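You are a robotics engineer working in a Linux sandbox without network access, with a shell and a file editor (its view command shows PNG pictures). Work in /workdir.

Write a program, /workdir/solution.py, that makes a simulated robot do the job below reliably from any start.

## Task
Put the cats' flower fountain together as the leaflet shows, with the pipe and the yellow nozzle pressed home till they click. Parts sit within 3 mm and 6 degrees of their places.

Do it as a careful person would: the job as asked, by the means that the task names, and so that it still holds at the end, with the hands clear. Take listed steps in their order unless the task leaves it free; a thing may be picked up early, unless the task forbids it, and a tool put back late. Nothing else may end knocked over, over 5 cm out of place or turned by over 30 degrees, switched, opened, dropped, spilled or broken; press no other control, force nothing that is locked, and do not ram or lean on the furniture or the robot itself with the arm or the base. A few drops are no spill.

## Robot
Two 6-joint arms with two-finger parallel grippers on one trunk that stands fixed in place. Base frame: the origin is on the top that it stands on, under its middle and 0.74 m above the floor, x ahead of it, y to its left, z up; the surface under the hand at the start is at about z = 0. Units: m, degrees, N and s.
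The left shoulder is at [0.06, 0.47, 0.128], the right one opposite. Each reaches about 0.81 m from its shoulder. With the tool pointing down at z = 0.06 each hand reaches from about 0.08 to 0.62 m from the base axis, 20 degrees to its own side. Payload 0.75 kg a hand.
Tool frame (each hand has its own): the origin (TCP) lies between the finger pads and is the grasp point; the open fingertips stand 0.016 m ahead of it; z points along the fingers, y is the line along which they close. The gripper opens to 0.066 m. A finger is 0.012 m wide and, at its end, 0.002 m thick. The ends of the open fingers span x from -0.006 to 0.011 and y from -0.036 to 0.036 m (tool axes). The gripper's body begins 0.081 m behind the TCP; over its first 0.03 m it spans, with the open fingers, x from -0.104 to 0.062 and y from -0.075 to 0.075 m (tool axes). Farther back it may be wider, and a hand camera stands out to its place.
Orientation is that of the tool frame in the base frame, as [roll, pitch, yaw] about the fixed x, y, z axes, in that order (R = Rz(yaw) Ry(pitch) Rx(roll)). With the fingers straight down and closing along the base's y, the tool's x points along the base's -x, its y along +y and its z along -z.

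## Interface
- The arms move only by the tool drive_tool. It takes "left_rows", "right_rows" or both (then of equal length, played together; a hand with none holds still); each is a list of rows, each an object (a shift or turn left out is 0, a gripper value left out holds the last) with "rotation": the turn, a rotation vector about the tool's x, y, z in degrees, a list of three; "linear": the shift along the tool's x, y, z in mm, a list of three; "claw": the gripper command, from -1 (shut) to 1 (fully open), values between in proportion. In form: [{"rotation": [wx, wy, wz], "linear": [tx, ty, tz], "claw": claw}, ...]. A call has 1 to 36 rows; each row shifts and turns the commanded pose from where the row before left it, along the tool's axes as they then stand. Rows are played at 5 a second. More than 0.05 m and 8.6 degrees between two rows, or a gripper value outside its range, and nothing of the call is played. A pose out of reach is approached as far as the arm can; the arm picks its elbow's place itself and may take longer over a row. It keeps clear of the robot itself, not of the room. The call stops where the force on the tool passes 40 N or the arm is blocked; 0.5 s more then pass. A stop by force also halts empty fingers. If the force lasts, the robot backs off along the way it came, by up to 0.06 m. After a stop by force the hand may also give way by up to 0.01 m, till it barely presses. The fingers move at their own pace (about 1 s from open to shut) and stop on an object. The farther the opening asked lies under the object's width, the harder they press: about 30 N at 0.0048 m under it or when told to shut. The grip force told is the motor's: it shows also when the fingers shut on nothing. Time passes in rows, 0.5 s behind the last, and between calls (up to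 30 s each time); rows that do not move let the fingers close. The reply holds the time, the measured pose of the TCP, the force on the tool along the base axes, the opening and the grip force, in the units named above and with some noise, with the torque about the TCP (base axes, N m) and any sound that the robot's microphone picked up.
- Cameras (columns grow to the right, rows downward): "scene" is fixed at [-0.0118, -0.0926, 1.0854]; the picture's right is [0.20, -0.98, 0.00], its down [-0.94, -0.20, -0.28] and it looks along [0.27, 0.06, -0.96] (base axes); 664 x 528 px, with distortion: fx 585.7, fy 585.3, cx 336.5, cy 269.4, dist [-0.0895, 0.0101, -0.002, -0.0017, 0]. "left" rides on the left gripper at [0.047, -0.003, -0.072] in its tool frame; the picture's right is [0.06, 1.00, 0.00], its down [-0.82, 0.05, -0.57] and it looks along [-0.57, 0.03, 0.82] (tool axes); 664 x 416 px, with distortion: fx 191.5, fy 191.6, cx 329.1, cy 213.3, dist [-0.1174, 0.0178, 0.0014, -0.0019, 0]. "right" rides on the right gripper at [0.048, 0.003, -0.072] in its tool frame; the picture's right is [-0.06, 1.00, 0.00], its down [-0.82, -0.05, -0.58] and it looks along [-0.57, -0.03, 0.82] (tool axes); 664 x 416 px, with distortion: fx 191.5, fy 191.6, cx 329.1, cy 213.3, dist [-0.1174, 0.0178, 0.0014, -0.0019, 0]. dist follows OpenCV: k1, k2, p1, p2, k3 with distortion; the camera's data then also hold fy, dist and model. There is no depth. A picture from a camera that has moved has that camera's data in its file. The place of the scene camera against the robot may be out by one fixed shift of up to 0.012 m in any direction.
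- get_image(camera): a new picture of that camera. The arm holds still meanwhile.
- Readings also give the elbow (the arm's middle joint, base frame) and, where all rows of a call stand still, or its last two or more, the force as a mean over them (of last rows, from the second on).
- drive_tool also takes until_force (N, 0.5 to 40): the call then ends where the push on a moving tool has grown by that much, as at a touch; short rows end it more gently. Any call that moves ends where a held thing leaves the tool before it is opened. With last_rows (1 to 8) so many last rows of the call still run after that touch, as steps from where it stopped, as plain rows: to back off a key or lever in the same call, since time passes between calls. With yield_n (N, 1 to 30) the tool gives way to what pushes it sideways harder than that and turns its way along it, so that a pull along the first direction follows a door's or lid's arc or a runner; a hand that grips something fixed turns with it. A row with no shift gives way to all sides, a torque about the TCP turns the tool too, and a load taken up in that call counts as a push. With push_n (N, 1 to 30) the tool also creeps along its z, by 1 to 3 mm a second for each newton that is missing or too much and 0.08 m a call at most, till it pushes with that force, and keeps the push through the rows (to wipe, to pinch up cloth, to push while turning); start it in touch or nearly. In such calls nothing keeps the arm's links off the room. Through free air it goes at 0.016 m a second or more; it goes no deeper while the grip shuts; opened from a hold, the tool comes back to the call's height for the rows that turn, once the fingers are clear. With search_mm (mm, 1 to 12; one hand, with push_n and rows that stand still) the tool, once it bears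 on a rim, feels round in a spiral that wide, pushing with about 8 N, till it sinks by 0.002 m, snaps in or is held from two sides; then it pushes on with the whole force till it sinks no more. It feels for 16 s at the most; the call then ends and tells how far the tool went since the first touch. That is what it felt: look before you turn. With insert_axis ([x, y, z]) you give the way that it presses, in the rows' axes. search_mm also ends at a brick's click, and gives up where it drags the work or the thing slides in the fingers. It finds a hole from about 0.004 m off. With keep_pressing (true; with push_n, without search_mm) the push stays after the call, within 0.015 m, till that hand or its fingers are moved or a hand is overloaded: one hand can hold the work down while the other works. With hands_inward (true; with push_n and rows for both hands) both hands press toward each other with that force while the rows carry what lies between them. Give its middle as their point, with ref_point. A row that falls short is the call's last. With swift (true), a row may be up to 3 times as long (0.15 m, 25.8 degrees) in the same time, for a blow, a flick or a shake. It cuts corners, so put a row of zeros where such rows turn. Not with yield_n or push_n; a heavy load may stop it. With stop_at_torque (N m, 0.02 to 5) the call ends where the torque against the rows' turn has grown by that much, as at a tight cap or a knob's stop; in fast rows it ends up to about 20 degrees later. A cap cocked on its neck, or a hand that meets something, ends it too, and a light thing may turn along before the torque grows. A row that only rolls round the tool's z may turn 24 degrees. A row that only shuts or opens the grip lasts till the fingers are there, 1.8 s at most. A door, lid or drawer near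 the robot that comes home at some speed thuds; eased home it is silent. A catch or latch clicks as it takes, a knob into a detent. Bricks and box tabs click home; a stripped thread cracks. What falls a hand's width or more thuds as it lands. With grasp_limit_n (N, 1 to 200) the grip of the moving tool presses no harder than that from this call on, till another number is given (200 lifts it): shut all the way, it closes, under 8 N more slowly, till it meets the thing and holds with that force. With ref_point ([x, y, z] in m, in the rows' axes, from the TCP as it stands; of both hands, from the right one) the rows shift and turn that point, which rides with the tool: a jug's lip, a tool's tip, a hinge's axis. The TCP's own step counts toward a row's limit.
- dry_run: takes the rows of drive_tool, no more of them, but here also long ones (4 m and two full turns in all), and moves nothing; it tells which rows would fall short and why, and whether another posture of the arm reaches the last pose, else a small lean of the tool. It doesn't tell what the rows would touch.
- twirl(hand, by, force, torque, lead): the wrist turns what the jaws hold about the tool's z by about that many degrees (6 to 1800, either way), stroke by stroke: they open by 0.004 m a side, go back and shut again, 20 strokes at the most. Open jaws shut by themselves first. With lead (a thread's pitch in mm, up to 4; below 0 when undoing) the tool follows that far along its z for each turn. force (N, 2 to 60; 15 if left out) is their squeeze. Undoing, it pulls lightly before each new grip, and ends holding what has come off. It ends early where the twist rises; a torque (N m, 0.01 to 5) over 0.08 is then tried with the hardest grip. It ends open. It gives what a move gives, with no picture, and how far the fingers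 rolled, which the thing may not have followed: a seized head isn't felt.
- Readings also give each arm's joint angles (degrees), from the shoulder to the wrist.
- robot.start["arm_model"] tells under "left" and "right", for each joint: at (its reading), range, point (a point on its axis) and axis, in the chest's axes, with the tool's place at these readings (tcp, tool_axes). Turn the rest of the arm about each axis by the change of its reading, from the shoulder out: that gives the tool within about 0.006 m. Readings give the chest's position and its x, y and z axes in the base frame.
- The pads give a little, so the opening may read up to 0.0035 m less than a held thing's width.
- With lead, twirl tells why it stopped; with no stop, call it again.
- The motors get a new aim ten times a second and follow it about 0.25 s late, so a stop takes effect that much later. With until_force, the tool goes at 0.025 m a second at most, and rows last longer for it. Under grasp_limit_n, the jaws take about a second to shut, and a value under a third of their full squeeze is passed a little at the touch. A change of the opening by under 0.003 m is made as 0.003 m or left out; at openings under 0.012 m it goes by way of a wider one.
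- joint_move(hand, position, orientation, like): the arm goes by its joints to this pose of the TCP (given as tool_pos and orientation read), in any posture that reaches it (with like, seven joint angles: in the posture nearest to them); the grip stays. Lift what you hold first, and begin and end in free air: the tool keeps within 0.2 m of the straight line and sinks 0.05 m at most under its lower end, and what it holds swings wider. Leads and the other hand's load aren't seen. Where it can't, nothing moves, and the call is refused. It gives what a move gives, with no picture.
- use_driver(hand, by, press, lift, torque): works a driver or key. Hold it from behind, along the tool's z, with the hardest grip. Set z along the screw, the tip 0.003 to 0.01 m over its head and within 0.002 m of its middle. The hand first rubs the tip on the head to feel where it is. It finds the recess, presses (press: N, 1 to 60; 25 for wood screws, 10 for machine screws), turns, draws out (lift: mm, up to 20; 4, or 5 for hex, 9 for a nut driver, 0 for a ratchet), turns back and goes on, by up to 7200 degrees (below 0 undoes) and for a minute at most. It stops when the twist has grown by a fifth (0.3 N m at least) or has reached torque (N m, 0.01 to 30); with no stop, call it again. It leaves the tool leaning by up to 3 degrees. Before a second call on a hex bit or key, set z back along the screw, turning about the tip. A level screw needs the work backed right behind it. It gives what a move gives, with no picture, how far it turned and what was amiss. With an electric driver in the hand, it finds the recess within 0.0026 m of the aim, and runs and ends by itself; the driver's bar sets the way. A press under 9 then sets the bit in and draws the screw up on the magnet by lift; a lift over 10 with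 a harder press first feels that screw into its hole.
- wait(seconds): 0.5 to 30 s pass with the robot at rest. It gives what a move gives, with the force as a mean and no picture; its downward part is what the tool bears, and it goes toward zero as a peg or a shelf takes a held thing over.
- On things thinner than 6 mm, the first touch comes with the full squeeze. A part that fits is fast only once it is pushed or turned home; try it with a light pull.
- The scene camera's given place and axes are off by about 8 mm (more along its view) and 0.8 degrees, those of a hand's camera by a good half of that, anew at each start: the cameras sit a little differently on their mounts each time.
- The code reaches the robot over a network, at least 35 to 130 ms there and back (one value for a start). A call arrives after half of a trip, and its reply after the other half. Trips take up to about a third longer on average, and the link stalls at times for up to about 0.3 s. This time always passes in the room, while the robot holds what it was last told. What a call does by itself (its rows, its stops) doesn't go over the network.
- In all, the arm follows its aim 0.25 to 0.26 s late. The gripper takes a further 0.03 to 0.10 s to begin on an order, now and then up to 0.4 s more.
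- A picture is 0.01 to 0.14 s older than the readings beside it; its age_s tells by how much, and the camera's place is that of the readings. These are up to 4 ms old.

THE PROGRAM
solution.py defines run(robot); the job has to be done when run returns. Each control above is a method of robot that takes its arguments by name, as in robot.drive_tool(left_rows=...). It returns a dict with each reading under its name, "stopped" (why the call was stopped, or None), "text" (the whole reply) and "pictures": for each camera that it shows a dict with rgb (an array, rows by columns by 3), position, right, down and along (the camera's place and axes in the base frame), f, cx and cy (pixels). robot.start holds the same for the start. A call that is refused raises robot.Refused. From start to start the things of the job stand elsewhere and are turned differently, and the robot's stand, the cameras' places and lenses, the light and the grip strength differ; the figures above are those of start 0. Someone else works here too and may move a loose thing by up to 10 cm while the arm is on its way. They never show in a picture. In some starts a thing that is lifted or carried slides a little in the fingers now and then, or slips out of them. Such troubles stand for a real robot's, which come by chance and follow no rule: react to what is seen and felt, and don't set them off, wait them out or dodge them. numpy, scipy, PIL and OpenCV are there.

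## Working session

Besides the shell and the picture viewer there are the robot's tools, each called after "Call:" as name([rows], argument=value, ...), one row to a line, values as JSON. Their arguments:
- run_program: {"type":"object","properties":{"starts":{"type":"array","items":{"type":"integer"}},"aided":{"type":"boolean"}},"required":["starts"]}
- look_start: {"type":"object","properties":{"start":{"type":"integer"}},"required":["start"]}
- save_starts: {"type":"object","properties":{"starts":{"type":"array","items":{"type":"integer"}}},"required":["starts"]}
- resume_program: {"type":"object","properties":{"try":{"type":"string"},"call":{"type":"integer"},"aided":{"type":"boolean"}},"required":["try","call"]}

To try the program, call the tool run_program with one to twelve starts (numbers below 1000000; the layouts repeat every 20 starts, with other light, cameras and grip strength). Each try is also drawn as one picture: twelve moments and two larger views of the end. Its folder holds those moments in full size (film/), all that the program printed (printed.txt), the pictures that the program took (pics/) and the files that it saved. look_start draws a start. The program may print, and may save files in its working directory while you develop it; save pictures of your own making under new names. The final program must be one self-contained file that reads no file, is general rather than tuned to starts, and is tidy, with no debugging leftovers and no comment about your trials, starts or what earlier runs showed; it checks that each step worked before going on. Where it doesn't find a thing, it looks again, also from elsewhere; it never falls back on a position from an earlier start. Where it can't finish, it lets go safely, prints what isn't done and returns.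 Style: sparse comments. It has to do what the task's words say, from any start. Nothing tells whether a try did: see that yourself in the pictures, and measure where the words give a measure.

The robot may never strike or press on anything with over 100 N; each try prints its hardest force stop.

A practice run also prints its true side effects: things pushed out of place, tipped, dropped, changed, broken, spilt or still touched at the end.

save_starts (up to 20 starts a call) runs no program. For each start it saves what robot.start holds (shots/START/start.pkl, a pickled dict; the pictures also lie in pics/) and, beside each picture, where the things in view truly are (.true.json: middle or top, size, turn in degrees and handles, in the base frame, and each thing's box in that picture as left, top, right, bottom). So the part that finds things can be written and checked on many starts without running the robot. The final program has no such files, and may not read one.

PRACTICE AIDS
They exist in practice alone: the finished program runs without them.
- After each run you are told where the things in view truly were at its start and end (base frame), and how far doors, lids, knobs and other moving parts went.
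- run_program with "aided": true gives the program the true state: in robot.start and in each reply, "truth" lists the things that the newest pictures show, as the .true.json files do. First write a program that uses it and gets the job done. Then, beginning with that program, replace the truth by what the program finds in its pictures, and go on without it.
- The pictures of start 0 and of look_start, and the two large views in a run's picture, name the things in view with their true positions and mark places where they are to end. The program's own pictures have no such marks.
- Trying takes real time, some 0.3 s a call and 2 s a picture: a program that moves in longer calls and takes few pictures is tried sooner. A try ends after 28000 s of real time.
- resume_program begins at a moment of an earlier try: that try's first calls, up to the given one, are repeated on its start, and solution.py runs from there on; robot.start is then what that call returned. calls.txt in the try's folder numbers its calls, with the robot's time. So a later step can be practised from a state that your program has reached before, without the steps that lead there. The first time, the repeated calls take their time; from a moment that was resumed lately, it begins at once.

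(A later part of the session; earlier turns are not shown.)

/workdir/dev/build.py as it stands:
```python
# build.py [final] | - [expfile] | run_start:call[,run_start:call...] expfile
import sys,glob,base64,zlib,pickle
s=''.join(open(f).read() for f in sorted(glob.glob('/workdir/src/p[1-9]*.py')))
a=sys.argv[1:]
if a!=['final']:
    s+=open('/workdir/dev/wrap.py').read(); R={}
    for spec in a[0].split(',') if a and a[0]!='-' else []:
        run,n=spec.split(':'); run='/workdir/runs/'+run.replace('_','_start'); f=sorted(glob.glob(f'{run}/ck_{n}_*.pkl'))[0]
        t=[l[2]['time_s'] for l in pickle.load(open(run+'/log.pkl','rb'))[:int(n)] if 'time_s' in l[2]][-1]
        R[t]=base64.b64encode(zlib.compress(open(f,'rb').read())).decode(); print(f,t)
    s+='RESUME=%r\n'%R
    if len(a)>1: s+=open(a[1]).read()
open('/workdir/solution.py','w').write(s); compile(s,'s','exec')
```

Call:
run_program(starts=[172,184,185,186,187,188,189,190,191,192,193,194], aided=true)

```text
start 172: the program ran to its end; ended at 739 s after 477 calls; force stops 0; side effects: none; picture: runs/030_start172/film.png
truly, at the start (base frame, m): fountain basin middle [0.284, -0.047, 0.043], turned -112.0 degrees; fountain pump middle [0.271, 0.337, 0.026], turned -89.0 degrees; intake sponge middle [0.272, 0.27, 0.02], turned -89.0 degrees; filter holder middle [0.395, -0.357, 0.019], turned -91.0 degrees; carbon filter middle [0.263, -0.287, 0.017], turned -1.0 degrees; carbon filter middle [0.261, -0.423, 0.017], turned -1.0 degrees; fountain cover middle [0.405, 0.276, 0.019], turned -89.0 degrees; fountain flower middle [0.28, 0.143, 0.014], turned -89.0 degrees; riser pipe middle [0.273, 0.21, 0.054], turned -89.0 degrees; yellow nozzle middle [0.38, 0.135, 0.014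], turned -89.0 degrees; flower fountain tray middle [0.358, 0.247, 0.013], turned -89.0 degrees; flower fountain leaflet middle [0.625, -0.017, 0.133], turned -90.0 degrees; flower fountain tray middle [0.35, -0.356, 0.008], turned -91.0 degrees; green shorts middle [0.365, 0.562, 0.036], its own corners (two of the hem, then the upper outer ends) [[0.404, 0.61, 0.005], [0.294, 0.59, 0.005], [0.277, 0.613, 0.03], [0.407, 0.653, 0.009]], the middle of its top edge [0.279, 0.57, 0.049], 19% lying open; clothes basket middle [0.355, 0.56, 0.043], turned -90.0 degrees
truly, at the end (base frame, m): fountain basin middle [0.285, -0.046, 0.043], turned -112.0 degrees; filter holder middle [0.285, -0.046, 0.068], turned -112.0 degrees; carbon filter middle [0.264, -0.097, 0.07], turned 68.0 degrees; carbon filter middle [0.306, 0.006, 0.07], turned 68.0 degrees; fountain cover middle [0.285, -0.045, 0.093], turned -112.0 degrees; fountain flower middle [0.284, -0.045, 0.116], turned -51.0 degrees; yellow nozzle middle [0.284, -0.045, 0.135], turned -114.0 degrees; green shorts middle [0.365, 0.562, 0.036], its own corners (two of the hem, then the upper outer ends) [[0.404, 0.61, 0.005], [0.294, 0.59, 0.005], [0.277, 0.613, 0.03], [0.407, 0.653, 0.009]], the middle of its top edge [0.279, 0.57, 0.049], 19% lying open; flower fountain tray middle [0.35, -0.356, 0.008], turned -91.0 degrees; clothes basket middle [0.355, 0.56, 0.043], turned -90.0 degrees; flower fountain tray middle [0.358, 0.247, 0.013], turned -89.0 degrees
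The fountain is put together.
calls 477 t 738.5 cpu 83

start 184: the program ran to its end; ended at 764 s after 480 calls; force stops 0; side effects: none; picture: runs/030_start184/film.png
truly, at the start (base frame, m): fountain basin middle [0.324, -0.11, 0.043], turned 88.0 degrees; fountain pump middle [0.263, 0.293, 0.026], turned -91.0 degrees; intake sponge middle [0.262, 0.226, 0.02], turned -91.0 degrees; filter holder middle [0.41, -0.386, 0.019], turned -89.0 degrees; carbon filter middle [0.275, -0.321, 0.017], turned 1.0 degrees; carbon filter middle [0.279, -0.457, 0.017], turned 1.0 degrees; fountain cover middle [0.395, 0.226, 0.019], turned -91.0 degrees; fountain flower middle [0.265, 0.099, 0.014], turned -91.0 degrees; riser pipe middle [0.261, 0.166, 0.054], turned -91.0 degrees; yellow nozzle middle [0.365, 0.087, 0.014], turned -91.0 degrees; flower fountain tray middle [0.346, 0.199, 0.013], turned -91.0 degrees; flower fountain leaflet middle [0.625, -0.09, 0.133], turned -90.0 degrees; flower fountain tray middle [0.365, -0.387, 0.008], turned -89.0 degrees; green shorts middle [0.365, 0.512, 0.036], its own corners (two of the hem, then the upper outer ends) [[0.404, 0.56, 0.005], [0.294, 0.54, 0.005], [0.277, 0.563, 0.03], [0.407, 0.603, 0.009]], the middle of its top edge [0.279, 0.52, 0.049], 19% lying open; clothes basket middle [0.355, 0.51, 0.043], turned -90.0 degrees
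truly, at the end (base frame, m): fountain basin middle [0.325, -0.11, 0.043], turned 88.0 degrees; carbon filter middle [0.327, -0.053, 0.07], turned 88.0 degrees; carbon filter middle [0.323, -0.165, 0.07], turned 88.0 degrees; fountain cover middle [0.324, -0.11, 0.093], turned -92.0 degrees; fountain flower middle [0.325, -0.11, 0.116], turned -91.0 degrees; yellow nozzle middle [0.325, -0.111, 0.135], turned -15.0 degrees; green shorts middle [0.365, 0.512, 0.036], its own corners (two of the hem, then the upper outer ends) [[0.404, 0.56, 0.005], [0.294, 0.54, 0.005], [0.277, 0.563, 0.03], [0.407, 0.603, 0.009]], the middle of its top edge [0.279, 0.52, 0.049], 19% lying open; clothes basket middle [0.355, 0.51, 0.043], turned -90.0 degrees; flower fountain tray middle [0.365, -0.387, 0.008], turned -89.0 degrees; flower fountain tray middle [0.346, 0.199, 0.013], turned -91.0 degrees
The fountain is put together.
calls 480 t 764.4 cpu 91

start 185: the program ran to its end; ended at 712 s after 444 calls; force stops 0; side effects: none; picture: runs/030_start185/film.png
truly, at the start (base frame, m): fountain basin middle [0.319, -0.053, 0.043], turned 92.0 degrees; fountain pump middle [0.27, 0.307, 0.026], turned -90.0 degrees; intake sponge middle [0.27, 0.24, 0.02], turned -90.0 degrees; filter holder middle [0.39, -0.355, 0.019], turned -95.0 degrees; carbon filter middle [0.263, -0.277, 0.017], turned -5.0 degrees; carbon filter middle [0.252, -0.413, 0.017], turned -5.0 degrees; fountain cover middle [0.403, 0.243, 0.019], turned -90.0 degrees; fountain flower middle [0.275, 0.113, 0.014], turned -90.0 degrees; riser pipe middle [0.27, 0.18, 0.054], turned -90.0 degrees; yellow nozzle middle [0.375, 0.103, 0.014], turned -90.0 degrees; flower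 fountain tray middle [0.355, 0.215, 0.013], turned -90.0 degrees; green shorts middle [0.364, 0.512, 0.036], its own corners (two of the hem, then the upper outer ends) [[0.404, 0.56, 0.005], [0.294, 0.541, 0.005], [0.277, 0.563, 0.03], [0.407, 0.603, 0.009]], the middle of its top edge [0.279, 0.52, 0.049], 19% lying open; clothes basket middle [0.355, 0.51, 0.043], turned -90.0 degrees; flower fountain tray middle [0.345, -0.352, 0.008], turned -95.0 degrees; flower fountain leaflet middle [0.623, -0.071, 0.133], turned -90.0 degrees
truly, at the end (base frame, m): fountain basin middle [0.319, -0.053, 0.043], turned 92.0 degrees; filter holder middle [0.319, -0.052, 0.068], turned -88.0 degrees; carbon filter middle [0.318, 0.004, 0.07], turned -88.0 degrees; carbon filter middle [0.321, -0.108, 0.07], turned 92.0 degrees; fountain cover middle [0.319, -0.052, 0.093], turned -88.0 degrees; fountain flower middle [0.319, -0.052, 0.116], turned -89.0 degrees; yellow nozzle middle [0.319, -0.053, 0.135], turned -62.0 degrees; green shorts middle [0.364, 0.512, 0.036], its own corners (two of the hem, then the upper outer ends) [[0.404, 0.56, 0.005], [0.294, 0.541, 0.005], [0.277, 0.563, 0.03], [0.407, 0.603, 0.009]], the middle of its top edge [0.279, 0.52, 0.049], 19% lying open; clothes basket middle [0.355, 0.51, 0.043], turned -90.0 degrees; flower fountain tray middle [0.345, -0.352, 0.008], turned -95.0 degrees; flower fountain tray middle [0.355, 0.215, 0.013], turned -90.0 degrees
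The fountain is put together.
calls 444 t 711.8 cpu 85

start 186: the program ran to its end; ended at 732 s after 466 calls; force stops 0; side effects: none; picture: runs/030_start186/film.png
truly, at the start (base frame, m): fountain basin middle [0.288, 0.061, 0.043], turned -99.0 degrees; fountain pump middle [0.265, 0.463, 0.026], turned -91.0 degrees; intake sponge middle [0.263, 0.396, 0.02], turned -91.0 degrees; filter holder middle [0.396, -0.271, 0.019], turned -86.0 degrees; carbon filter middle [0.258, -0.212, 0.017], turned 4.0 degrees; carbon filter middle [0.267, -0.348, 0.017], turned 4.0 degrees; fountain cover middle [0.396, 0.396, 0.019], turned -91.0 degrees; fountain flower middle [0.265, 0.269, 0.014], turned -91.0 degrees; riser pipe middle [0.262, 0.336, 0.054], turned -91.0 degrees; yellow nozzle middle [0.365, 0.257, 0.014], turned -91.0 degrees; flower fountain tray middle [0.351, -0.274, 0.008], turned -86.0 degrees; flower fountain tray middle [0.347, 0.369, 0.013], turned -91.0 degrees; green shorts middle [0.364, 0.662, 0.036], its own corners (two of the hem, then the upper outer ends) [[0.404, 0.71, 0.005], [0.294, 0.691, 0.005], [0.277, 0.713, 0.03], [0.407, 0.753, 0.009]], the middle of its top edge [0.279, 0.67, 0.049], 19% lying open; clothes basket middle [0.355, 0.66, 0.043], turned -90.0 degrees
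truly, at the end (base frame, m): fountain basin middle [0.288, 0.061, 0.043], turned -99.0 degrees; filter holder middle [0.29, 0.062, 0.068], turned -99.0 degrees; carbon filter middle [0.282, 0.006, 0.07], turned 81.0 degrees; carbon filter middle [0.298, 0.117, 0.07], turned -99.0 degrees; fountain cover middle [0.288, 0.062, 0.093], turned -98.0 degrees; fountain flower middle [0.289, 0.061, 0.116], turned -39.0 degrees; yellow nozzle middle [0.289, 0.061, 0.135], turned -96.0 degrees; flower fountain tray middle [0.347, 0.369, 0.013], turned -91.0 degrees; flower fountain tray middle [0.351, -0.274, 0.008], turned -86.0 degrees; green shorts middle [0.364, 0.662, 0.036], its own corners (two of the hem, then the upper outer ends) [[0.404, 0.71, 0.005], [0.294, 0.691, 0.005], [0.277, 0.713, 0.03], [0.407, 0.753, 0.009]], the middle of its top edge [0.279, 0.67, 0.049], 19% lying open; clothes basket middle [0.355, 0.66, 0.043], turned -90.0 degrees
The fountain is put together.
calls 466 t 731.5 cpu 80

start 187: the program ran to its end; ended at 708 s after 459 calls; force stops 0; side effects: none; picture: runs/030_start187/film.png
truly, at the start (base frame, m): fountain basin middle [0.331, 0.057, 0.043], turned -98.0 degrees; fountain pump middle [0.226, 0.439, 0.026], turned -91.0 degrees; intake sponge middle [0.224, 0.372, 0.02], turned -91.0 degrees; filter holder middle [0.35, -0.269, 0.019], turned -87.0 degrees; carbon filter middle [0.214, -0.208, 0.017], turned 3.0 degrees; carbon filter middle [0.221, -0.344, 0.017], turned 3.0 degrees; fountain cover middle [0.357, 0.372, 0.019], turned -91.0 degrees; fountain flower middle [0.227, 0.245, 0.014], turned -91.0 degrees; riser pipe middle [0.223, 0.312, 0.054], turned -91.0 degrees; yellow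 nozzle middle [0.326, 0.233, 0.014], turned -91.0 degrees; flower fountain tray middle [0.306, -0.271, 0.008], turned -87.0 degrees; flower fountain tray middle [0.309, 0.345, 0.013], turned -91.0 degrees; green shorts middle [0.314, 0.662, 0.036], its own corners (two of the hem, then the upper outer ends) [[0.354, 0.71, 0.005], [0.244, 0.691, 0.005], [0.227, 0.713, 0.03], [0.357, 0.753, 0.009]], the middle of its top edge [0.229, 0.67, 0.049], 19% lying open; clothes basket middle [0.305, 0.66, 0.043], turned -90.0 degrees
truly, at the end (base frame, m): fountain basin middle [0.331, 0.057, 0.043], turned -99.0 degrees; filter holder middle [0.332, 0.057, 0.068], turned -99.0 degrees; carbon filter middle [0.324, 0.002, 0.07], turned 81.0 degrees; carbon filter middle [0.341, 0.112, 0.07], turned 81.0 degrees; fountain cover middle [0.332, 0.057, 0.093], turned -98.0 degrees; fountain flower middle [0.331, 0.057, 0.116], turned -38.0 degrees; yellow nozzle middle [0.331, 0.057, 0.135], turned -95.0 degrees; flower fountain tray middle [0.309, 0.345, 0.013], turned -91.0 degrees; flower fountain tray middle [0.306, -0.271, 0.008], turned -87.0 degrees; green shorts middle [0.314, 0.662, 0.036], its own corners (two of the hem, then the upper outer ends) [[0.354, 0.71, 0.005], [0.244, 0.691, 0.005], [0.227, 0.713, 0.03], [0.357, 0.753, 0.009]], the middle of its top edge [0.229, 0.67, 0.049], 19% lying open; clothes basket middle [0.305, 0.66, 0.043], turned -90.0 degrees
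The fountain is put together.
calls 459 t 708.1 cpu 76

start 188: the program ran to its end; ended at 818 s after 504 calls; force stops 0; side effects: none; picture: runs/030_start188/film.png
truly, at the start (base frame, m): fountain basin middle [0.372, -0.029, 0.043], turned -1.0 degrees; fountain pump middle [0.27, 0.357, 0.026], turned -90.0 degrees; intake sponge middle [0.27, 0.29, 0.02], turned -90.0 degrees; filter holder middle [0.401, -0.35, 0.019], turned -89.0 degrees; carbon filter middle [0.267, -0.285, 0.017], turned 1.0 degrees; carbon filter middle [0.27, -0.421, 0.017], turned 1.0 degrees; fountain cover middle [0.403, 0.293, 0.019], turned -90.0 degrees; fountain flower middle [0.275, 0.163, 0.014], turned -90.0 degrees; riser pipe middle [0.27, 0.23, 0.054], turned -90.0 degrees; yellow nozzle middle [0.375, 0.153, 0.014], turned -90.0 degrees; flower fountain tray middle [0.355, 0.265, 0.013], turned -90.0 degrees; flower fountain leaflet middle [0.622, 0.005, 0.133], turned -89.0 degrees; flower fountain tray middle [0.356, -0.351, 0.008], turned -89.0 degrees; green shorts middle [0.365, 0.562, 0.036], its own corners (two of the hem, then the upper outer ends) [[0.404, 0.61, 0.005], [0.294, 0.59, 0.005], [0.277, 0.613, 0.03], [0.407, 0.653, 0.009]], the middle of its top edge [0.279, 0.57, 0.049], 19% lying open; clothes basket middle [0.355, 0.56, 0.043], turned -90.0 degrees
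truly, at the end (base frame, m): fountain basin middle [0.372, -0.029, 0.043], turned -1.0 degrees; filter holder middle [0.372, -0.029, 0.068], turned -1.0 degrees; carbon filter middle [0.316, -0.028, 0.07], turned -1.0 degrees; fountain cover middle [0.371, -0.029, 0.093], turned -1.0 degrees; fountain flower middle [0.372, -0.029, 0.116], turned -61.0 degrees; yellow nozzle middle [0.372, -0.029, 0.135], turned -61.0 degrees; green shorts middle [0.365, 0.562, 0.036], its own corners (two of the hem, then the upper outer ends) [[0.404, 0.61, 0.005], [0.294, 0.59, 0.005], [0.277, 0.613, 0.03], [0.407, 0.653, 0.009]], the middle of its top edge [0.279, 0.57, 0.049], 19% lying open; clothes basket middle [0.355, 0.56, 0.043], turned -90.0 degrees; flower fountain tray middle [0.356, -0.351, 0.008], turned -89.0 degrees; flower fountain tray middle [0.355, 0.265, 0.013], turned -90.0 degrees
The fountain is put together.
calls 504 t 818.0 cpu 98

start 189: the program ran to its end; ended at 847 s after 513 calls; force stops 0; side effects: none; picture: runs/030_start189/film.png
truly, at the start (base frame, m): fountain basin middle [0.292, -0.045, 0.043], turned 38.0 degrees; fountain pump middle [0.28, 0.367, 0.026], turned -94.0 degrees; intake sponge middle [0.275, 0.3, 0.02], turned -94.0 degrees; filter holder middle [0.398, -0.376, 0.019], turned -94.0 degrees; carbon filter middle [0.27, -0.3, 0.017], turned -4.0 degrees; carbon filter middle [0.26, -0.435, 0.017], turned -4.0 degrees; fountain cover middle [0.408, 0.295, 0.019], turned -94.0 degrees; fountain flower middle [0.273, 0.173, 0.014], turned -94.0 degrees; riser pipe middle [0.272, 0.24, 0.054], turned -94.0 degrees; yellow nozzle middle [0.372, 0.157, 0.014], turned -94.0 degrees; flower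 fountain tray middle [0.359, 0.27, 0.013], turned -94.0 degrees; flower fountain leaflet middle [0.625, -0.04, 0.133], turned -90.0 degrees; green shorts middle [0.365, 0.562, 0.036], its own corners (two of the hem, then the upper outer ends) [[0.404, 0.61, 0.005], [0.294, 0.59, 0.005], [0.277, 0.613, 0.03], [0.407, 0.653, 0.009]], the middle of its top edge [0.279, 0.57, 0.049], 19% lying open; clothes basket middle [0.355, 0.56, 0.043], turned -90.0 degrees; flower fountain tray middle [0.353, -0.373, 0.008], turned -94.0 degrees
truly, at the end (base frame, m): fountain basin middle [0.292, -0.046, 0.043], turned 39.0 degrees; filter holder middle [0.292, -0.046, 0.068], turned 39.0 degrees; carbon filter middle [0.336, -0.011, 0.07], turned -141.0 degrees; carbon filter middle [0.248, -0.082, 0.07], turned 39.0 degrees; fountain cover middle [0.291, -0.046, 0.093], turned -141.0 degrees; fountain flower middle [0.292, -0.046, 0.116], turned 98.0 degrees; yellow nozzle middle [0.292, -0.047, 0.135], turned -77.0 degrees; flower fountain tray middle [0.353, -0.373, 0.008], turned -94.0 degrees; green shorts middle [0.365, 0.562, 0.036], its own corners (two of the hem, then the upper outer ends) [[0.404, 0.61, 0.005], [0.294, 0.59, 0.005], [0.277, 0.613, 0.03], [0.407, 0.653, 0.009]], the middle of its top edge [0.279, 0.57, 0.049], 19% lying open; clothes basket middle [0.355, 0.56, 0.043], turned -90.0 degrees; flower fountain tray middle [0.359, 0.269, 0.013], turned -93.0 degrees
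The fountain is put together.
calls 513 t 846.8 cpu 102

start 190: the program ran to its end; ended at 655 s after 418 calls; force stops 0; side effects: none; picture: runs/030_start190/film.png
truly, at the start (base frame, m): fountain basin middle [0.304, -0.022, 0.043], turned 84.0 degrees; fountain pump middle [0.27, 0.357, 0.026], turned -90.0 degrees; intake sponge middle [0.27, 0.29, 0.02], turned -90.0 degrees; filter holder middle [0.402, -0.316, 0.019], turned -86.0 degrees; carbon filter middle [0.265, -0.257, 0.017], turned 4.0 degrees; carbon filter middle [0.274, -0.392, 0.017], turned 4.0 degrees; fountain cover middle [0.403, 0.293, 0.019], turned -90.0 degrees; fountain flower middle [0.275, 0.163, 0.014], turned -90.0 degrees; riser pipe middle [0.27, 0.23, 0.054], turned -90.0 degrees; yellow nozzle middle [0.375, 0.153, 0.014], turned -90.0 degrees; flower fountain tray middle [0.355, 0.265, 0.013], turned -90.0 degrees; flower fountain leaflet middle [0.625, -0.04, 0.133], turned -90.0 degrees; flower fountain tray middle [0.357, -0.319, 0.008], turned -86.0 degrees; green shorts middle [0.365, 0.562, 0.036], its own corners (two of the hem, then the upper outer ends) [[0.404, 0.61, 0.005], [0.294, 0.59, 0.005], [0.277, 0.613, 0.03], [0.407, 0.653, 0.009]], the middle of its top edge [0.279, 0.57, 0.049], 19% lying open; clothes basket middle [0.355, 0.56, 0.043], turned -90.0 degrees
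truly, at the end (base frame, m): fountain basin middle [0.304, -0.022, 0.043], turned 84.0 degrees; filter holder middle [0.304, -0.022, 0.068], turned -96.0 degrees; carbon filter middle [0.299, -0.078, 0.07], turned 84.0 degrees; carbon filter middle [0.31, 0.033, 0.07], turned 84.0 degrees; fountain cover middle [0.304, -0.021, 0.093], turned -96.0 degrees; fountain flower middle [0.303, -0.021, 0.116], turned -35.0 degrees; yellow nozzle middle [0.304, -0.022, 0.135], turned -71.0 degrees; green shorts middle [0.365, 0.562, 0.036], its own corners (two of the hem, then the upper outer ends) [[0.404, 0.61, 0.005], [0.294, 0.59, 0.005], [0.277, 0.613, 0.03], [0.407, 0.653, 0.009]], the middle of its top edge [0.279, 0.57, 0.049], 19% lying open; clothes basket middle [0.355, 0.56, 0.043], turned -90.0 degrees; flower fountain tray middle [0.357, -0.319, 0.008], turned -86.0 degrees; flower fountain tray middle [0.355, 0.265, 0.013], turned -90.0 degrees
The fountain is put together.
calls 418 t 655.4 cpu 73

start 191: the program ran to its end; ended at 841 s after 517 calls; force stops 0; side effects: none; picture: runs/030_start191/film.png
truly, at the start (base frame, m): fountain basin middle [0.378, -0.119, 0.043], turned 95.0 degrees; fountain pump middle [0.247, 0.298, 0.026], turned -85.0 degrees; intake sponge middle [0.253, 0.231, 0.02], turned -85.0 degrees; filter holder middle [0.397, -0.393, 0.019], turned -90.0 degrees; carbon filter middle [0.264, -0.325, 0.017], turned 0.0 degrees; carbon filter middle [0.264, -0.461, 0.017], turned 0.0 degrees; fountain cover middle [0.385, 0.247, 0.019], turned -85.0 degrees; fountain flower middle [0.27, 0.105, 0.014], turned -85.0 degrees; riser pipe middle [0.259, 0.172, 0.054], turned -85.0 degrees; yellow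 nozzle middle [0.371, 0.105, 0.014], turned -85.0 degrees; flower fountain tray middle [0.34, 0.215, 0.013], turned -85.0 degrees; flower fountain leaflet middle [0.614, -0.14, 0.133], turned -90.0 degrees; flower fountain tray middle [0.352, -0.393, 0.008], turned -90.0 degrees; green shorts middle [0.365, 0.512, 0.036], its own corners (two of the hem, then the upper outer ends) [[0.404, 0.56, 0.005], [0.294, 0.54, 0.005], [0.277, 0.563, 0.03], [0.407, 0.603, 0.009]], the middle of its top edge [0.279, 0.52, 0.049], 19% lying open; clothes basket middle [0.355, 0.51, 0.043], turned -90.0 degrees
truly, at the end (base frame, m): fountain basin middle [0.378, -0.119, 0.043], turned 95.0 degrees; filter holder middle [0.379, -0.119, 0.068], turned -85.0 degrees; carbon filter middle [0.374, -0.063, 0.07], turned 95.0 degrees; fountain cover middle [0.379, -0.119, 0.093], turned -85.0 degrees; fountain flower middle [0.378, -0.119, 0.116], turned -143.0 degrees; yellow nozzle middle [0.378, -0.119, 0.135], turned -28.0 degrees; green shorts middle [0.365, 0.512, 0.036], its own corners (two of the hem, then the upper outer ends) [[0.404, 0.56, 0.005], [0.294, 0.54, 0.005], [0.277, 0.563, 0.03], [0.407, 0.603, 0.009]], the middle of its top edge [0.279, 0.52, 0.049], 19% lying open; clothes basket middle [0.355, 0.51, 0.043], turned -90.0 degrees; flower fountain tray middle [0.352, -0.393, 0.008], turned -90.0 degrees; flower fountain tray middle [0.34, 0.215, 0.013], turned -85.0 degrees
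Trouble with the holder: the holder has slipped out of the fingers.
Trouble with the holder: the holder has slipped out of the fingers.
The fountain is put together.
calls 517 t 841.0 cpu 114

start 192: the program ran to its end; ended at 654 s after 437 calls; force stops 0; side effects: none; picture: runs/030_start192/film.png
truly, at the start (base frame, m): fountain basin middle [0.284, -0.047, 0.043], turned -112.0 degrees; fountain pump middle [0.271, 0.337, 0.026], turned -89.0 degrees; intake sponge middle [0.272, 0.27, 0.02], turned -89.0 degrees; filter holder middle [0.395, -0.357, 0.019], turned -91.0 degrees; carbon filter middle [0.263, -0.287, 0.017], turned -1.0 degrees; carbon filter middle [0.261, -0.423, 0.017], turned -1.0 degrees; fountain cover middle [0.405, 0.276, 0.019], turned -89.0 degrees; fountain flower middle [0.28, 0.143, 0.014], turned -89.0 degrees; riser pipe middle [0.273, 0.21, 0.054], turned -89.0 degrees; yellow nozzle middle [0.38, 0.135, 0.014], turned -89.0 degrees; flower fountain tray middle [0.358, 0.247, 0.013], turned -89.0 degrees; flower fountain leaflet middle [0.625, -0.017, 0.133], turned -90.0 degrees; flower fountain tray middle [0.35, -0.356, 0.008], turned -91.0 degrees
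truly, at the end (base frame, m): fountain basin middle [0.284, -0.047, 0.043], turned -112.0 degrees; filter holder middle [0.285, -0.048, 0.068], turned -112.0 degrees; carbon filter middle [0.306, 0.005, 0.07], turned 68.0 degrees; carbon filter middle [0.264, -0.099, 0.07], turned 68.0 degrees; fountain cover middle [0.285, -0.048, 0.093], turned -112.0 degrees; fountain flower middle [0.285, -0.046, 0.116], turned -51.0 degrees; yellow nozzle middle [0.284, -0.047, 0.135], turned -115.0 degrees; green shorts middle [0.365, 0.562, 0.036], its own corners (two of the hem, then the upper outer ends) [[0.404, 0.61, 0.005], [0.294, 0.59, 0.005], [0.277, 0.613, 0.03], [0.407, 0.653, 0.009]], the middle of its top edge [0.279, 0.57, 0.049], 19% lying open; clothes basket middle [0.355, 0.56, 0.043], turned -90.0 degrees; flower fountain tray middle [0.35, -0.356, 0.008], turned -91.0 degrees; flower fountain tray middle [0.358, 0.246, 0.013], turned -89.0 degrees
The fountain is put together.
calls 437 t 654.2 cpu 74

start 193: the program ran to its end; ended at 774 s after 472 calls; force stops 0; side effects: none; picture: runs/030_start193/film.png
truly, at the start (base frame, m): fountain basin middle [0.346, -0.062, 0.043], turned 172.0 degrees; fountain pump middle [0.265, 0.303, 0.026], turned -92.0 degrees; intake sponge middle [0.263, 0.237, 0.02], turned -92.0 degrees; filter holder middle [0.395, -0.39, 0.019], turned -94.0 degrees; carbon filter middle [0.267, -0.313, 0.017], turned -4.0 degrees; carbon filter middle [0.258, -0.448, 0.017], turned -4.0 degrees; fountain cover middle [0.396, 0.234, 0.019], turned -92.0 degrees; fountain flower middle [0.262, 0.109, 0.014], turned -92.0 degrees; riser pipe middle [0.26, 0.177, 0.054], turned -92.0 degrees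; yellow nozzle middle [0.362, 0.095, 0.014], turned -92.0 degrees; flower fountain tray middle [0.346, 0.208, 0.013], turned -92.0 degrees; flower fountain leaflet middle [0.628, -0.084, 0.133], turned -90.0 degrees; green shorts middle [0.365, 0.512, 0.036], its own corners (two of the hem, then the upper outer ends) [[0.404, 0.56, 0.005], [0.294, 0.54, 0.005], [0.277, 0.563, 0.03], [0.407, 0.603, 0.009]], the middle of its top edge [0.279, 0.52, 0.049], 19% lying open; clothes basket middle [0.355, 0.51, 0.043], turned -90.0 degrees; flower fountain tray middle [0.35, -0.387, 0.008], turned -94.0 degrees
truly, at the end (base frame, m): fountain basin middle [0.346, -0.062, 0.043], turned 172.0 degrees; filter holder middle [0.347, -0.062, 0.068], turned -8.0 degrees; carbon filter middle [0.291, -0.054, 0.07], turned -8.0 degrees; fountain cover middle [0.346, -0.062, 0.093], turned -8.0 degrees; fountain flower middle [0.346, -0.062, 0.116], turned -7.0 degrees; yellow nozzle middle [0.346, -0.062, 0.135], turned -58.0 degrees; green shorts middle [0.365, 0.512, 0.036], its own corners (two of the hem, then the upper outer ends) [[0.404, 0.56, 0.005], [0.294, 0.54, 0.005], [0.277, 0.563, 0.03], [0.407, 0.603, 0.009]], the middle of its top edge [0.279, 0.52, 0.049], 19% lying open; clothes basket middle [0.355, 0.51, 0.043], turned -90.0 degrees; flower fountain tray middle [0.35, -0.387, 0.008], turned -94.0 degrees; flower fountain tray middle [0.347, 0.208, 0.013], turned -92.0 degrees
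The fountain is put together.
calls 472 t 773.7 cpu 93

start 194: the program ran to its end; ended at 835 s after 483 calls; force stops 0; side effects: none; picture: runs/030_start194/film.png
truly, at the start (base frame, m): fountain basin middle [0.4, -0.072, 0.043], turned -179.0 degrees; fountain pump middle [0.247, 0.338, 0.026], turned -87.0 degrees; intake sponge middle [0.251, 0.271, 0.02], turned -87.0 degrees; filter holder middle [0.396, -0.354, 0.019], turned -97.0 degrees; carbon filter middle [0.272, -0.27, 0.017], turned -7.0 degrees; carbon filter middle [0.255, -0.405, 0.017], turned -7.0 degrees; fountain cover middle [0.383, 0.281, 0.019], turned -87.0 degrees; fountain flower middle [0.262, 0.144, 0.014], turned -87.0 degrees; riser pipe middle [0.254, 0.211, 0.054], turned -87.0 degrees; yellow nozzle middle [0.363, 0.139, 0.014], turned -87.0 degrees; flower fountain tray middle [0.337, 0.25, 0.013], turned -87.0 degrees; flower fountain leaflet middle [0.625, -0.04, 0.133], turned -90.0 degrees; flower fountain tray middle [0.351, -0.348, 0.008], turned -97.0 degrees
truly, at the end (base frame, m): fountain basin middle [0.4, -0.072, 0.043], turned -179.0 degrees; filter holder middle [0.4, -0.071, 0.068], turned 1.0 degrees; carbon filter middle [0.344, -0.073, 0.07], turned 1.0 degrees; fountain cover middle [0.4, -0.071, 0.093], turned -179.0 degrees; fountain flower middle [0.4, -0.072, 0.116], turned -179.0 degrees; yellow nozzle middle [0.4, -0.072, 0.135], turned -16.0 degrees; green shorts middle [0.365, 0.562, 0.036], its own corners (two of the hem, then the upper outer ends) [[0.404, 0.61, 0.005], [0.294, 0.59, 0.005], [0.277, 0.613, 0.03], [0.407, 0.653, 0.009]], the middle of its top edge [0.279, 0.57, 0.049], 19% lying open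; clothes basket middle [0.355, 0.56, 0.043], turned -90.0 degrees; flower fountain tray middle [0.351, -0.348, 0.008], turned -97.0 degrees; flower fountain tray middle [0.337, 0.25, 0.013], turned -87.0 degrees
The fountain is put together.
calls 483 t 834.8 cpu 98
```

```bash
cd /workdir; python3 dev/sum.py '030_*' | cut -c1-420; python3 dev/end.py '030_*'; cp -r src src_030; python3 dev/build.py final; cp solution.py final_030.py; python3 -m pyflakes solution.py 2>&1 | head; awk 'length>130' solution.py | wc -l; grep -n "#" solution.py | grep -v -- "-----" ; grep -n "open(\|pickle\|truth\|print(" solution.py
```

```text
172: |pum@28... i |spo@64.. i |pip@101.. i.. i snap(20.4) |hol@157.. i |fil@214... i.. i UNSEATED259 |fil@259.. i |fil@291.. i.. i feel |cov@333.. i |flo@386. i |noz@430.. i snap(17.0) end 477
184: |pum@26 DOWN |pum@50.. i |spo@86 DOWN |spo@111. i |pip@146.. i snap(21.0) |hol@195... i |fil@259. i |fil@291.. i |cov@326... i |flo@381.. i |noz@429..... i snap(17.1) end 480
185: |pum@25... i |spo@61. i |pip@98.. i snap(21.5) |hol@149.. i |fil@207. i |fil@241. i |cov@273.. i |flo@326 DOWN |flo@351.... i |noz@397... i snap(19.1) end 444
186: |pum@28.. i |spo@63.. i |pip@98.. i snap(18.4) |hol@146... i... i |fil@228.. i |fil@262 DOWN |fil@286.. i |cov@322.. i |flo@373. i |noz@416... i snap(22.9) end 466
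187: |pum@28... i.... i |spo@74.. i |pip@109... i snap(20.2) |hol@157..... i |fil@221.. i |fil@255 DOWN |fil@279.. i |cov@314... i |flo@366.. i |noz@411.. i snap(21.2) end 459
188: |pum@25 DOWN |pum@50.... i. i |spo@98 DOWN |spo@124.... i |pip@161... i..... i snap(19.1) |hol@226. i |fil@282... i |fil@319... i |cov@353.... i |flo@410.. i |noz@455... i snap(21.7) end 504
189: |pum@29 DOWN |pum@53... i |spo@91..... i |pip@133.... i snap(21.2) |hol@185.. i |fil@246. i |fil@283.... i.. i feel..... i..... i..... i... i |cov@365.. i |flo@417..... i |noz@466.. i snap(13.8) end 513
190: |pum@25.. i |spo@61.. i |pip@96... i snap(22.8) |hol@145... i |fil@202.. i |fil@236.. i |cov@270... i |flo@323.. i |noz@368.... i snap(17.5) end 418
191: |pum@25 DOWN |pum@50. i |spo@86 DOWN |spo@111.. i |pip@149. i. i snap(22.5) |hol@197 thud(-0.5) STOP214 T215<der has slipped out of the fingers> |hol@215 RECOVER215 cT thud(1.5) STOP239 T240<der has slipped out of the fingers> |hol@240 RECOVER240 cT.... i |fil@306... i |fil@341.. i |cov@374.. i |flo@431. i |noz@469.... i snap(12.6) end 517
192: |pum@25.... i |spo@61..... i |pip@99... i.... i feel snap(19.7) |hol@160... i |fil@218. i |fil@253.. i |cov@286. i |flo@337.... i |noz@386.... i snap(22.0) end 437
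193: |pum@25 DOWN |pum@49.. i |spo@87 DOWN |spo@112.. i |pip@148.. i snap(25.1) |hol@198. i |fil@256. i |fil@289.. i |cov@324... i |flo@377.. i |noz@423. i snap(22.2) end 472
194: |pum@25 DOWN |pum@49... i |spo@89 DOWN |spo@114.. i |pip@150. i. i snap(19.1) |hol@209... i |fil@269.. i |fil@308.. i |cov@340.... i |flo@395. i |noz@434. i snap(20.6) end 483
030_start172 snaps 2  nozzle(-1 -1 0 y0 t3)
030_start184 snaps 2 
030_start185 snaps 2  nozzle(0 -0 0 y0 t4)
030_start186 snaps 2  filter+(-1 3 0 y0 t0)
030_start187 snaps 2 
030_start188 snaps 2  nozzle(0 0 0 y0 t3)
030_start189 snaps 2  nozzle(-1 -1 0 y0 t5)
030_start190 snaps 2  nozzle(0 0 0 y0 t3)
030_start191 snaps 2 
030_start192 snaps 2  nozzle(-0 0 0 y0 t4)
030_start193 snaps 2 
030_start194 snaps 2 
python3.13: No module named pyflakes
1
109:# Log colour as (red - green, blue - green, green), and how far each may stray.
309:# Brightness and two colour differences; those count double, since shadows hardly change them.
458:            # Points closer together than a few pixels don't err independently.
468:                # Blur moves all edges of one kind outward or inward a little.
564:    # How far a part may have gone unnoticed, by its state; if held, in the tool's axes.
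779:            # Near its own body the robot holds the hand back without a word.
1123:# The parts that click home, and how far above their places they may bear before that.
1126:# Heights of the grip on the part, the best first, and its width by the hand's yaw.
1137:# The robot's trunk and shoulders, and the room behind the work, where the leaflet stands.
1181:                # Other people's things may stand beyond it.
1265:        # The pipe is never stood on the table, where it would topple.
1312:# A part's place in the basin, and how far above it the part meets what guides it.
1349:    # Moving and looking
1455:            # It may have knocked its neighbours away.
1473:    # Taking
1555:    # Putting
1715:    # Checking
1780:                print(f'Trouble with the {part.name}: {trouble}.')
1804:        print(f'Stopped: {trouble}. Not in place:', ', '.join(part.name for part in job.steps if part not in job.done))
1806:        print('The fountain is put together.')
```

```bash
cd /workdir; ls; ls runs 2>/dev/null | tail -20; cmp solution.py final_030.py && echo same; wc -l solution.py; cat dev/end.py; cat dev/tz.py
```

```text
dev
final_030.py
pics
runs
shots
solution.py
src
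src_025
src_030
src_old
start0
025_start180
025_start181
025_start182
025_start183
026_start175
027_start180
028_start175
029_start180
030_start172
030_start184
030_start185
030_start186
030_start187
030_start188
030_start189
030_start190
030_start191
030_start192
030_start193
030_start194
same
1807 solution.py
# end.py glob: last true pose of each part against its seat
import sys,glob,pickle,numpy as np
NAMES={'fountain basin':'basin','fountain pump':'pump','intake sponge':'sponge','filter holder':'holder','carbon filter':'filter','fountain cover':'cover','fountain flower':'flower','riser pipe':'pipe','yellow nozzle':'nozzle'}
SE={'pump':(8,0,26.5,360),'sponge':(47,0,21,180),'pipe':(0,0,85,0),'holder':(0,0,67.7,180),'filter':(56.5,0,70,180),'cover':(0,0,93,180),'flower':(0,0,116,0),'nozzle':(0,0,135,0)}
for run in sorted(glob.glob('/workdir/runs/'+sys.argv[1])):
    L=pickle.load(open(run+'/log.pkl','rb')); B=None; last={}; snaps=0
    for k,kw,r in L:
        snaps+=str(r.get('heard')).count('snap')
        if k!='get_image': continue
        for t in r.get('truth',[]):
            if t['name']=='fountain basin': B=t
        for t in r.get('truth',[]):
            n=NAMES.get(t['name'])
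            if n in SE and B:
                a=np.radians(B['yaw']); d=(np.array(t['centre'])-B['centre'])*1e3; x,y=d[0]*np.cos(a)+d[1]*np.sin(a),-d[0]*np.sin(a)+d[1]*np.cos(a); s=SE[n]
                key=n
                if n=='filter':
                    if np.hypot(x,y)>110: continue
                    key+='+-'[int(x<0)]; x=abs(x)
                last[key]=(x-s[0],y-s[1],t['centre'][2]*1e3-s[2],(t['yaw']-B['yaw']+s[3]/2)%s[3]-s[3]/2 if s[3] else 0,t['tilt'])
    bad=[k+'(%.0f %.0f %.0f y%.0f t%d)'%v for k,v in last.items() if np.linalg.norm(v[:3])>2.6 or abs(v[3])>3 or v[4]>2]
    print(run[-12:],'snaps',snaps,'' if len(last)==9 else 'only %d'%len(last),*bad)
# tz.py run from to name : true poses at pictures
import sys,pickle,glob,numpy as np
run=glob.glob('/workdir/runs/'+sys.argv[1])[0]; L=pickle.load(open(run+'/log.pkl','rb')); last=None
for n in range(int(sys.argv[2]),int(sys.argv[3])):
    k,kw,r=L[n-1]
    if k=='get_image':
        s=' '.join('%s%s y%s t%s'%(t['name'].split()[-1][:3],(np.array(t['centre'])*1000).round().astype(int),t['yaw'],t['tilt']) for t in r.get('truth',[]) if any(w in t['name'] for w in sys.argv[4].split(',')))
        if s and s!=last: print(n,s)
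        last=s or last
```

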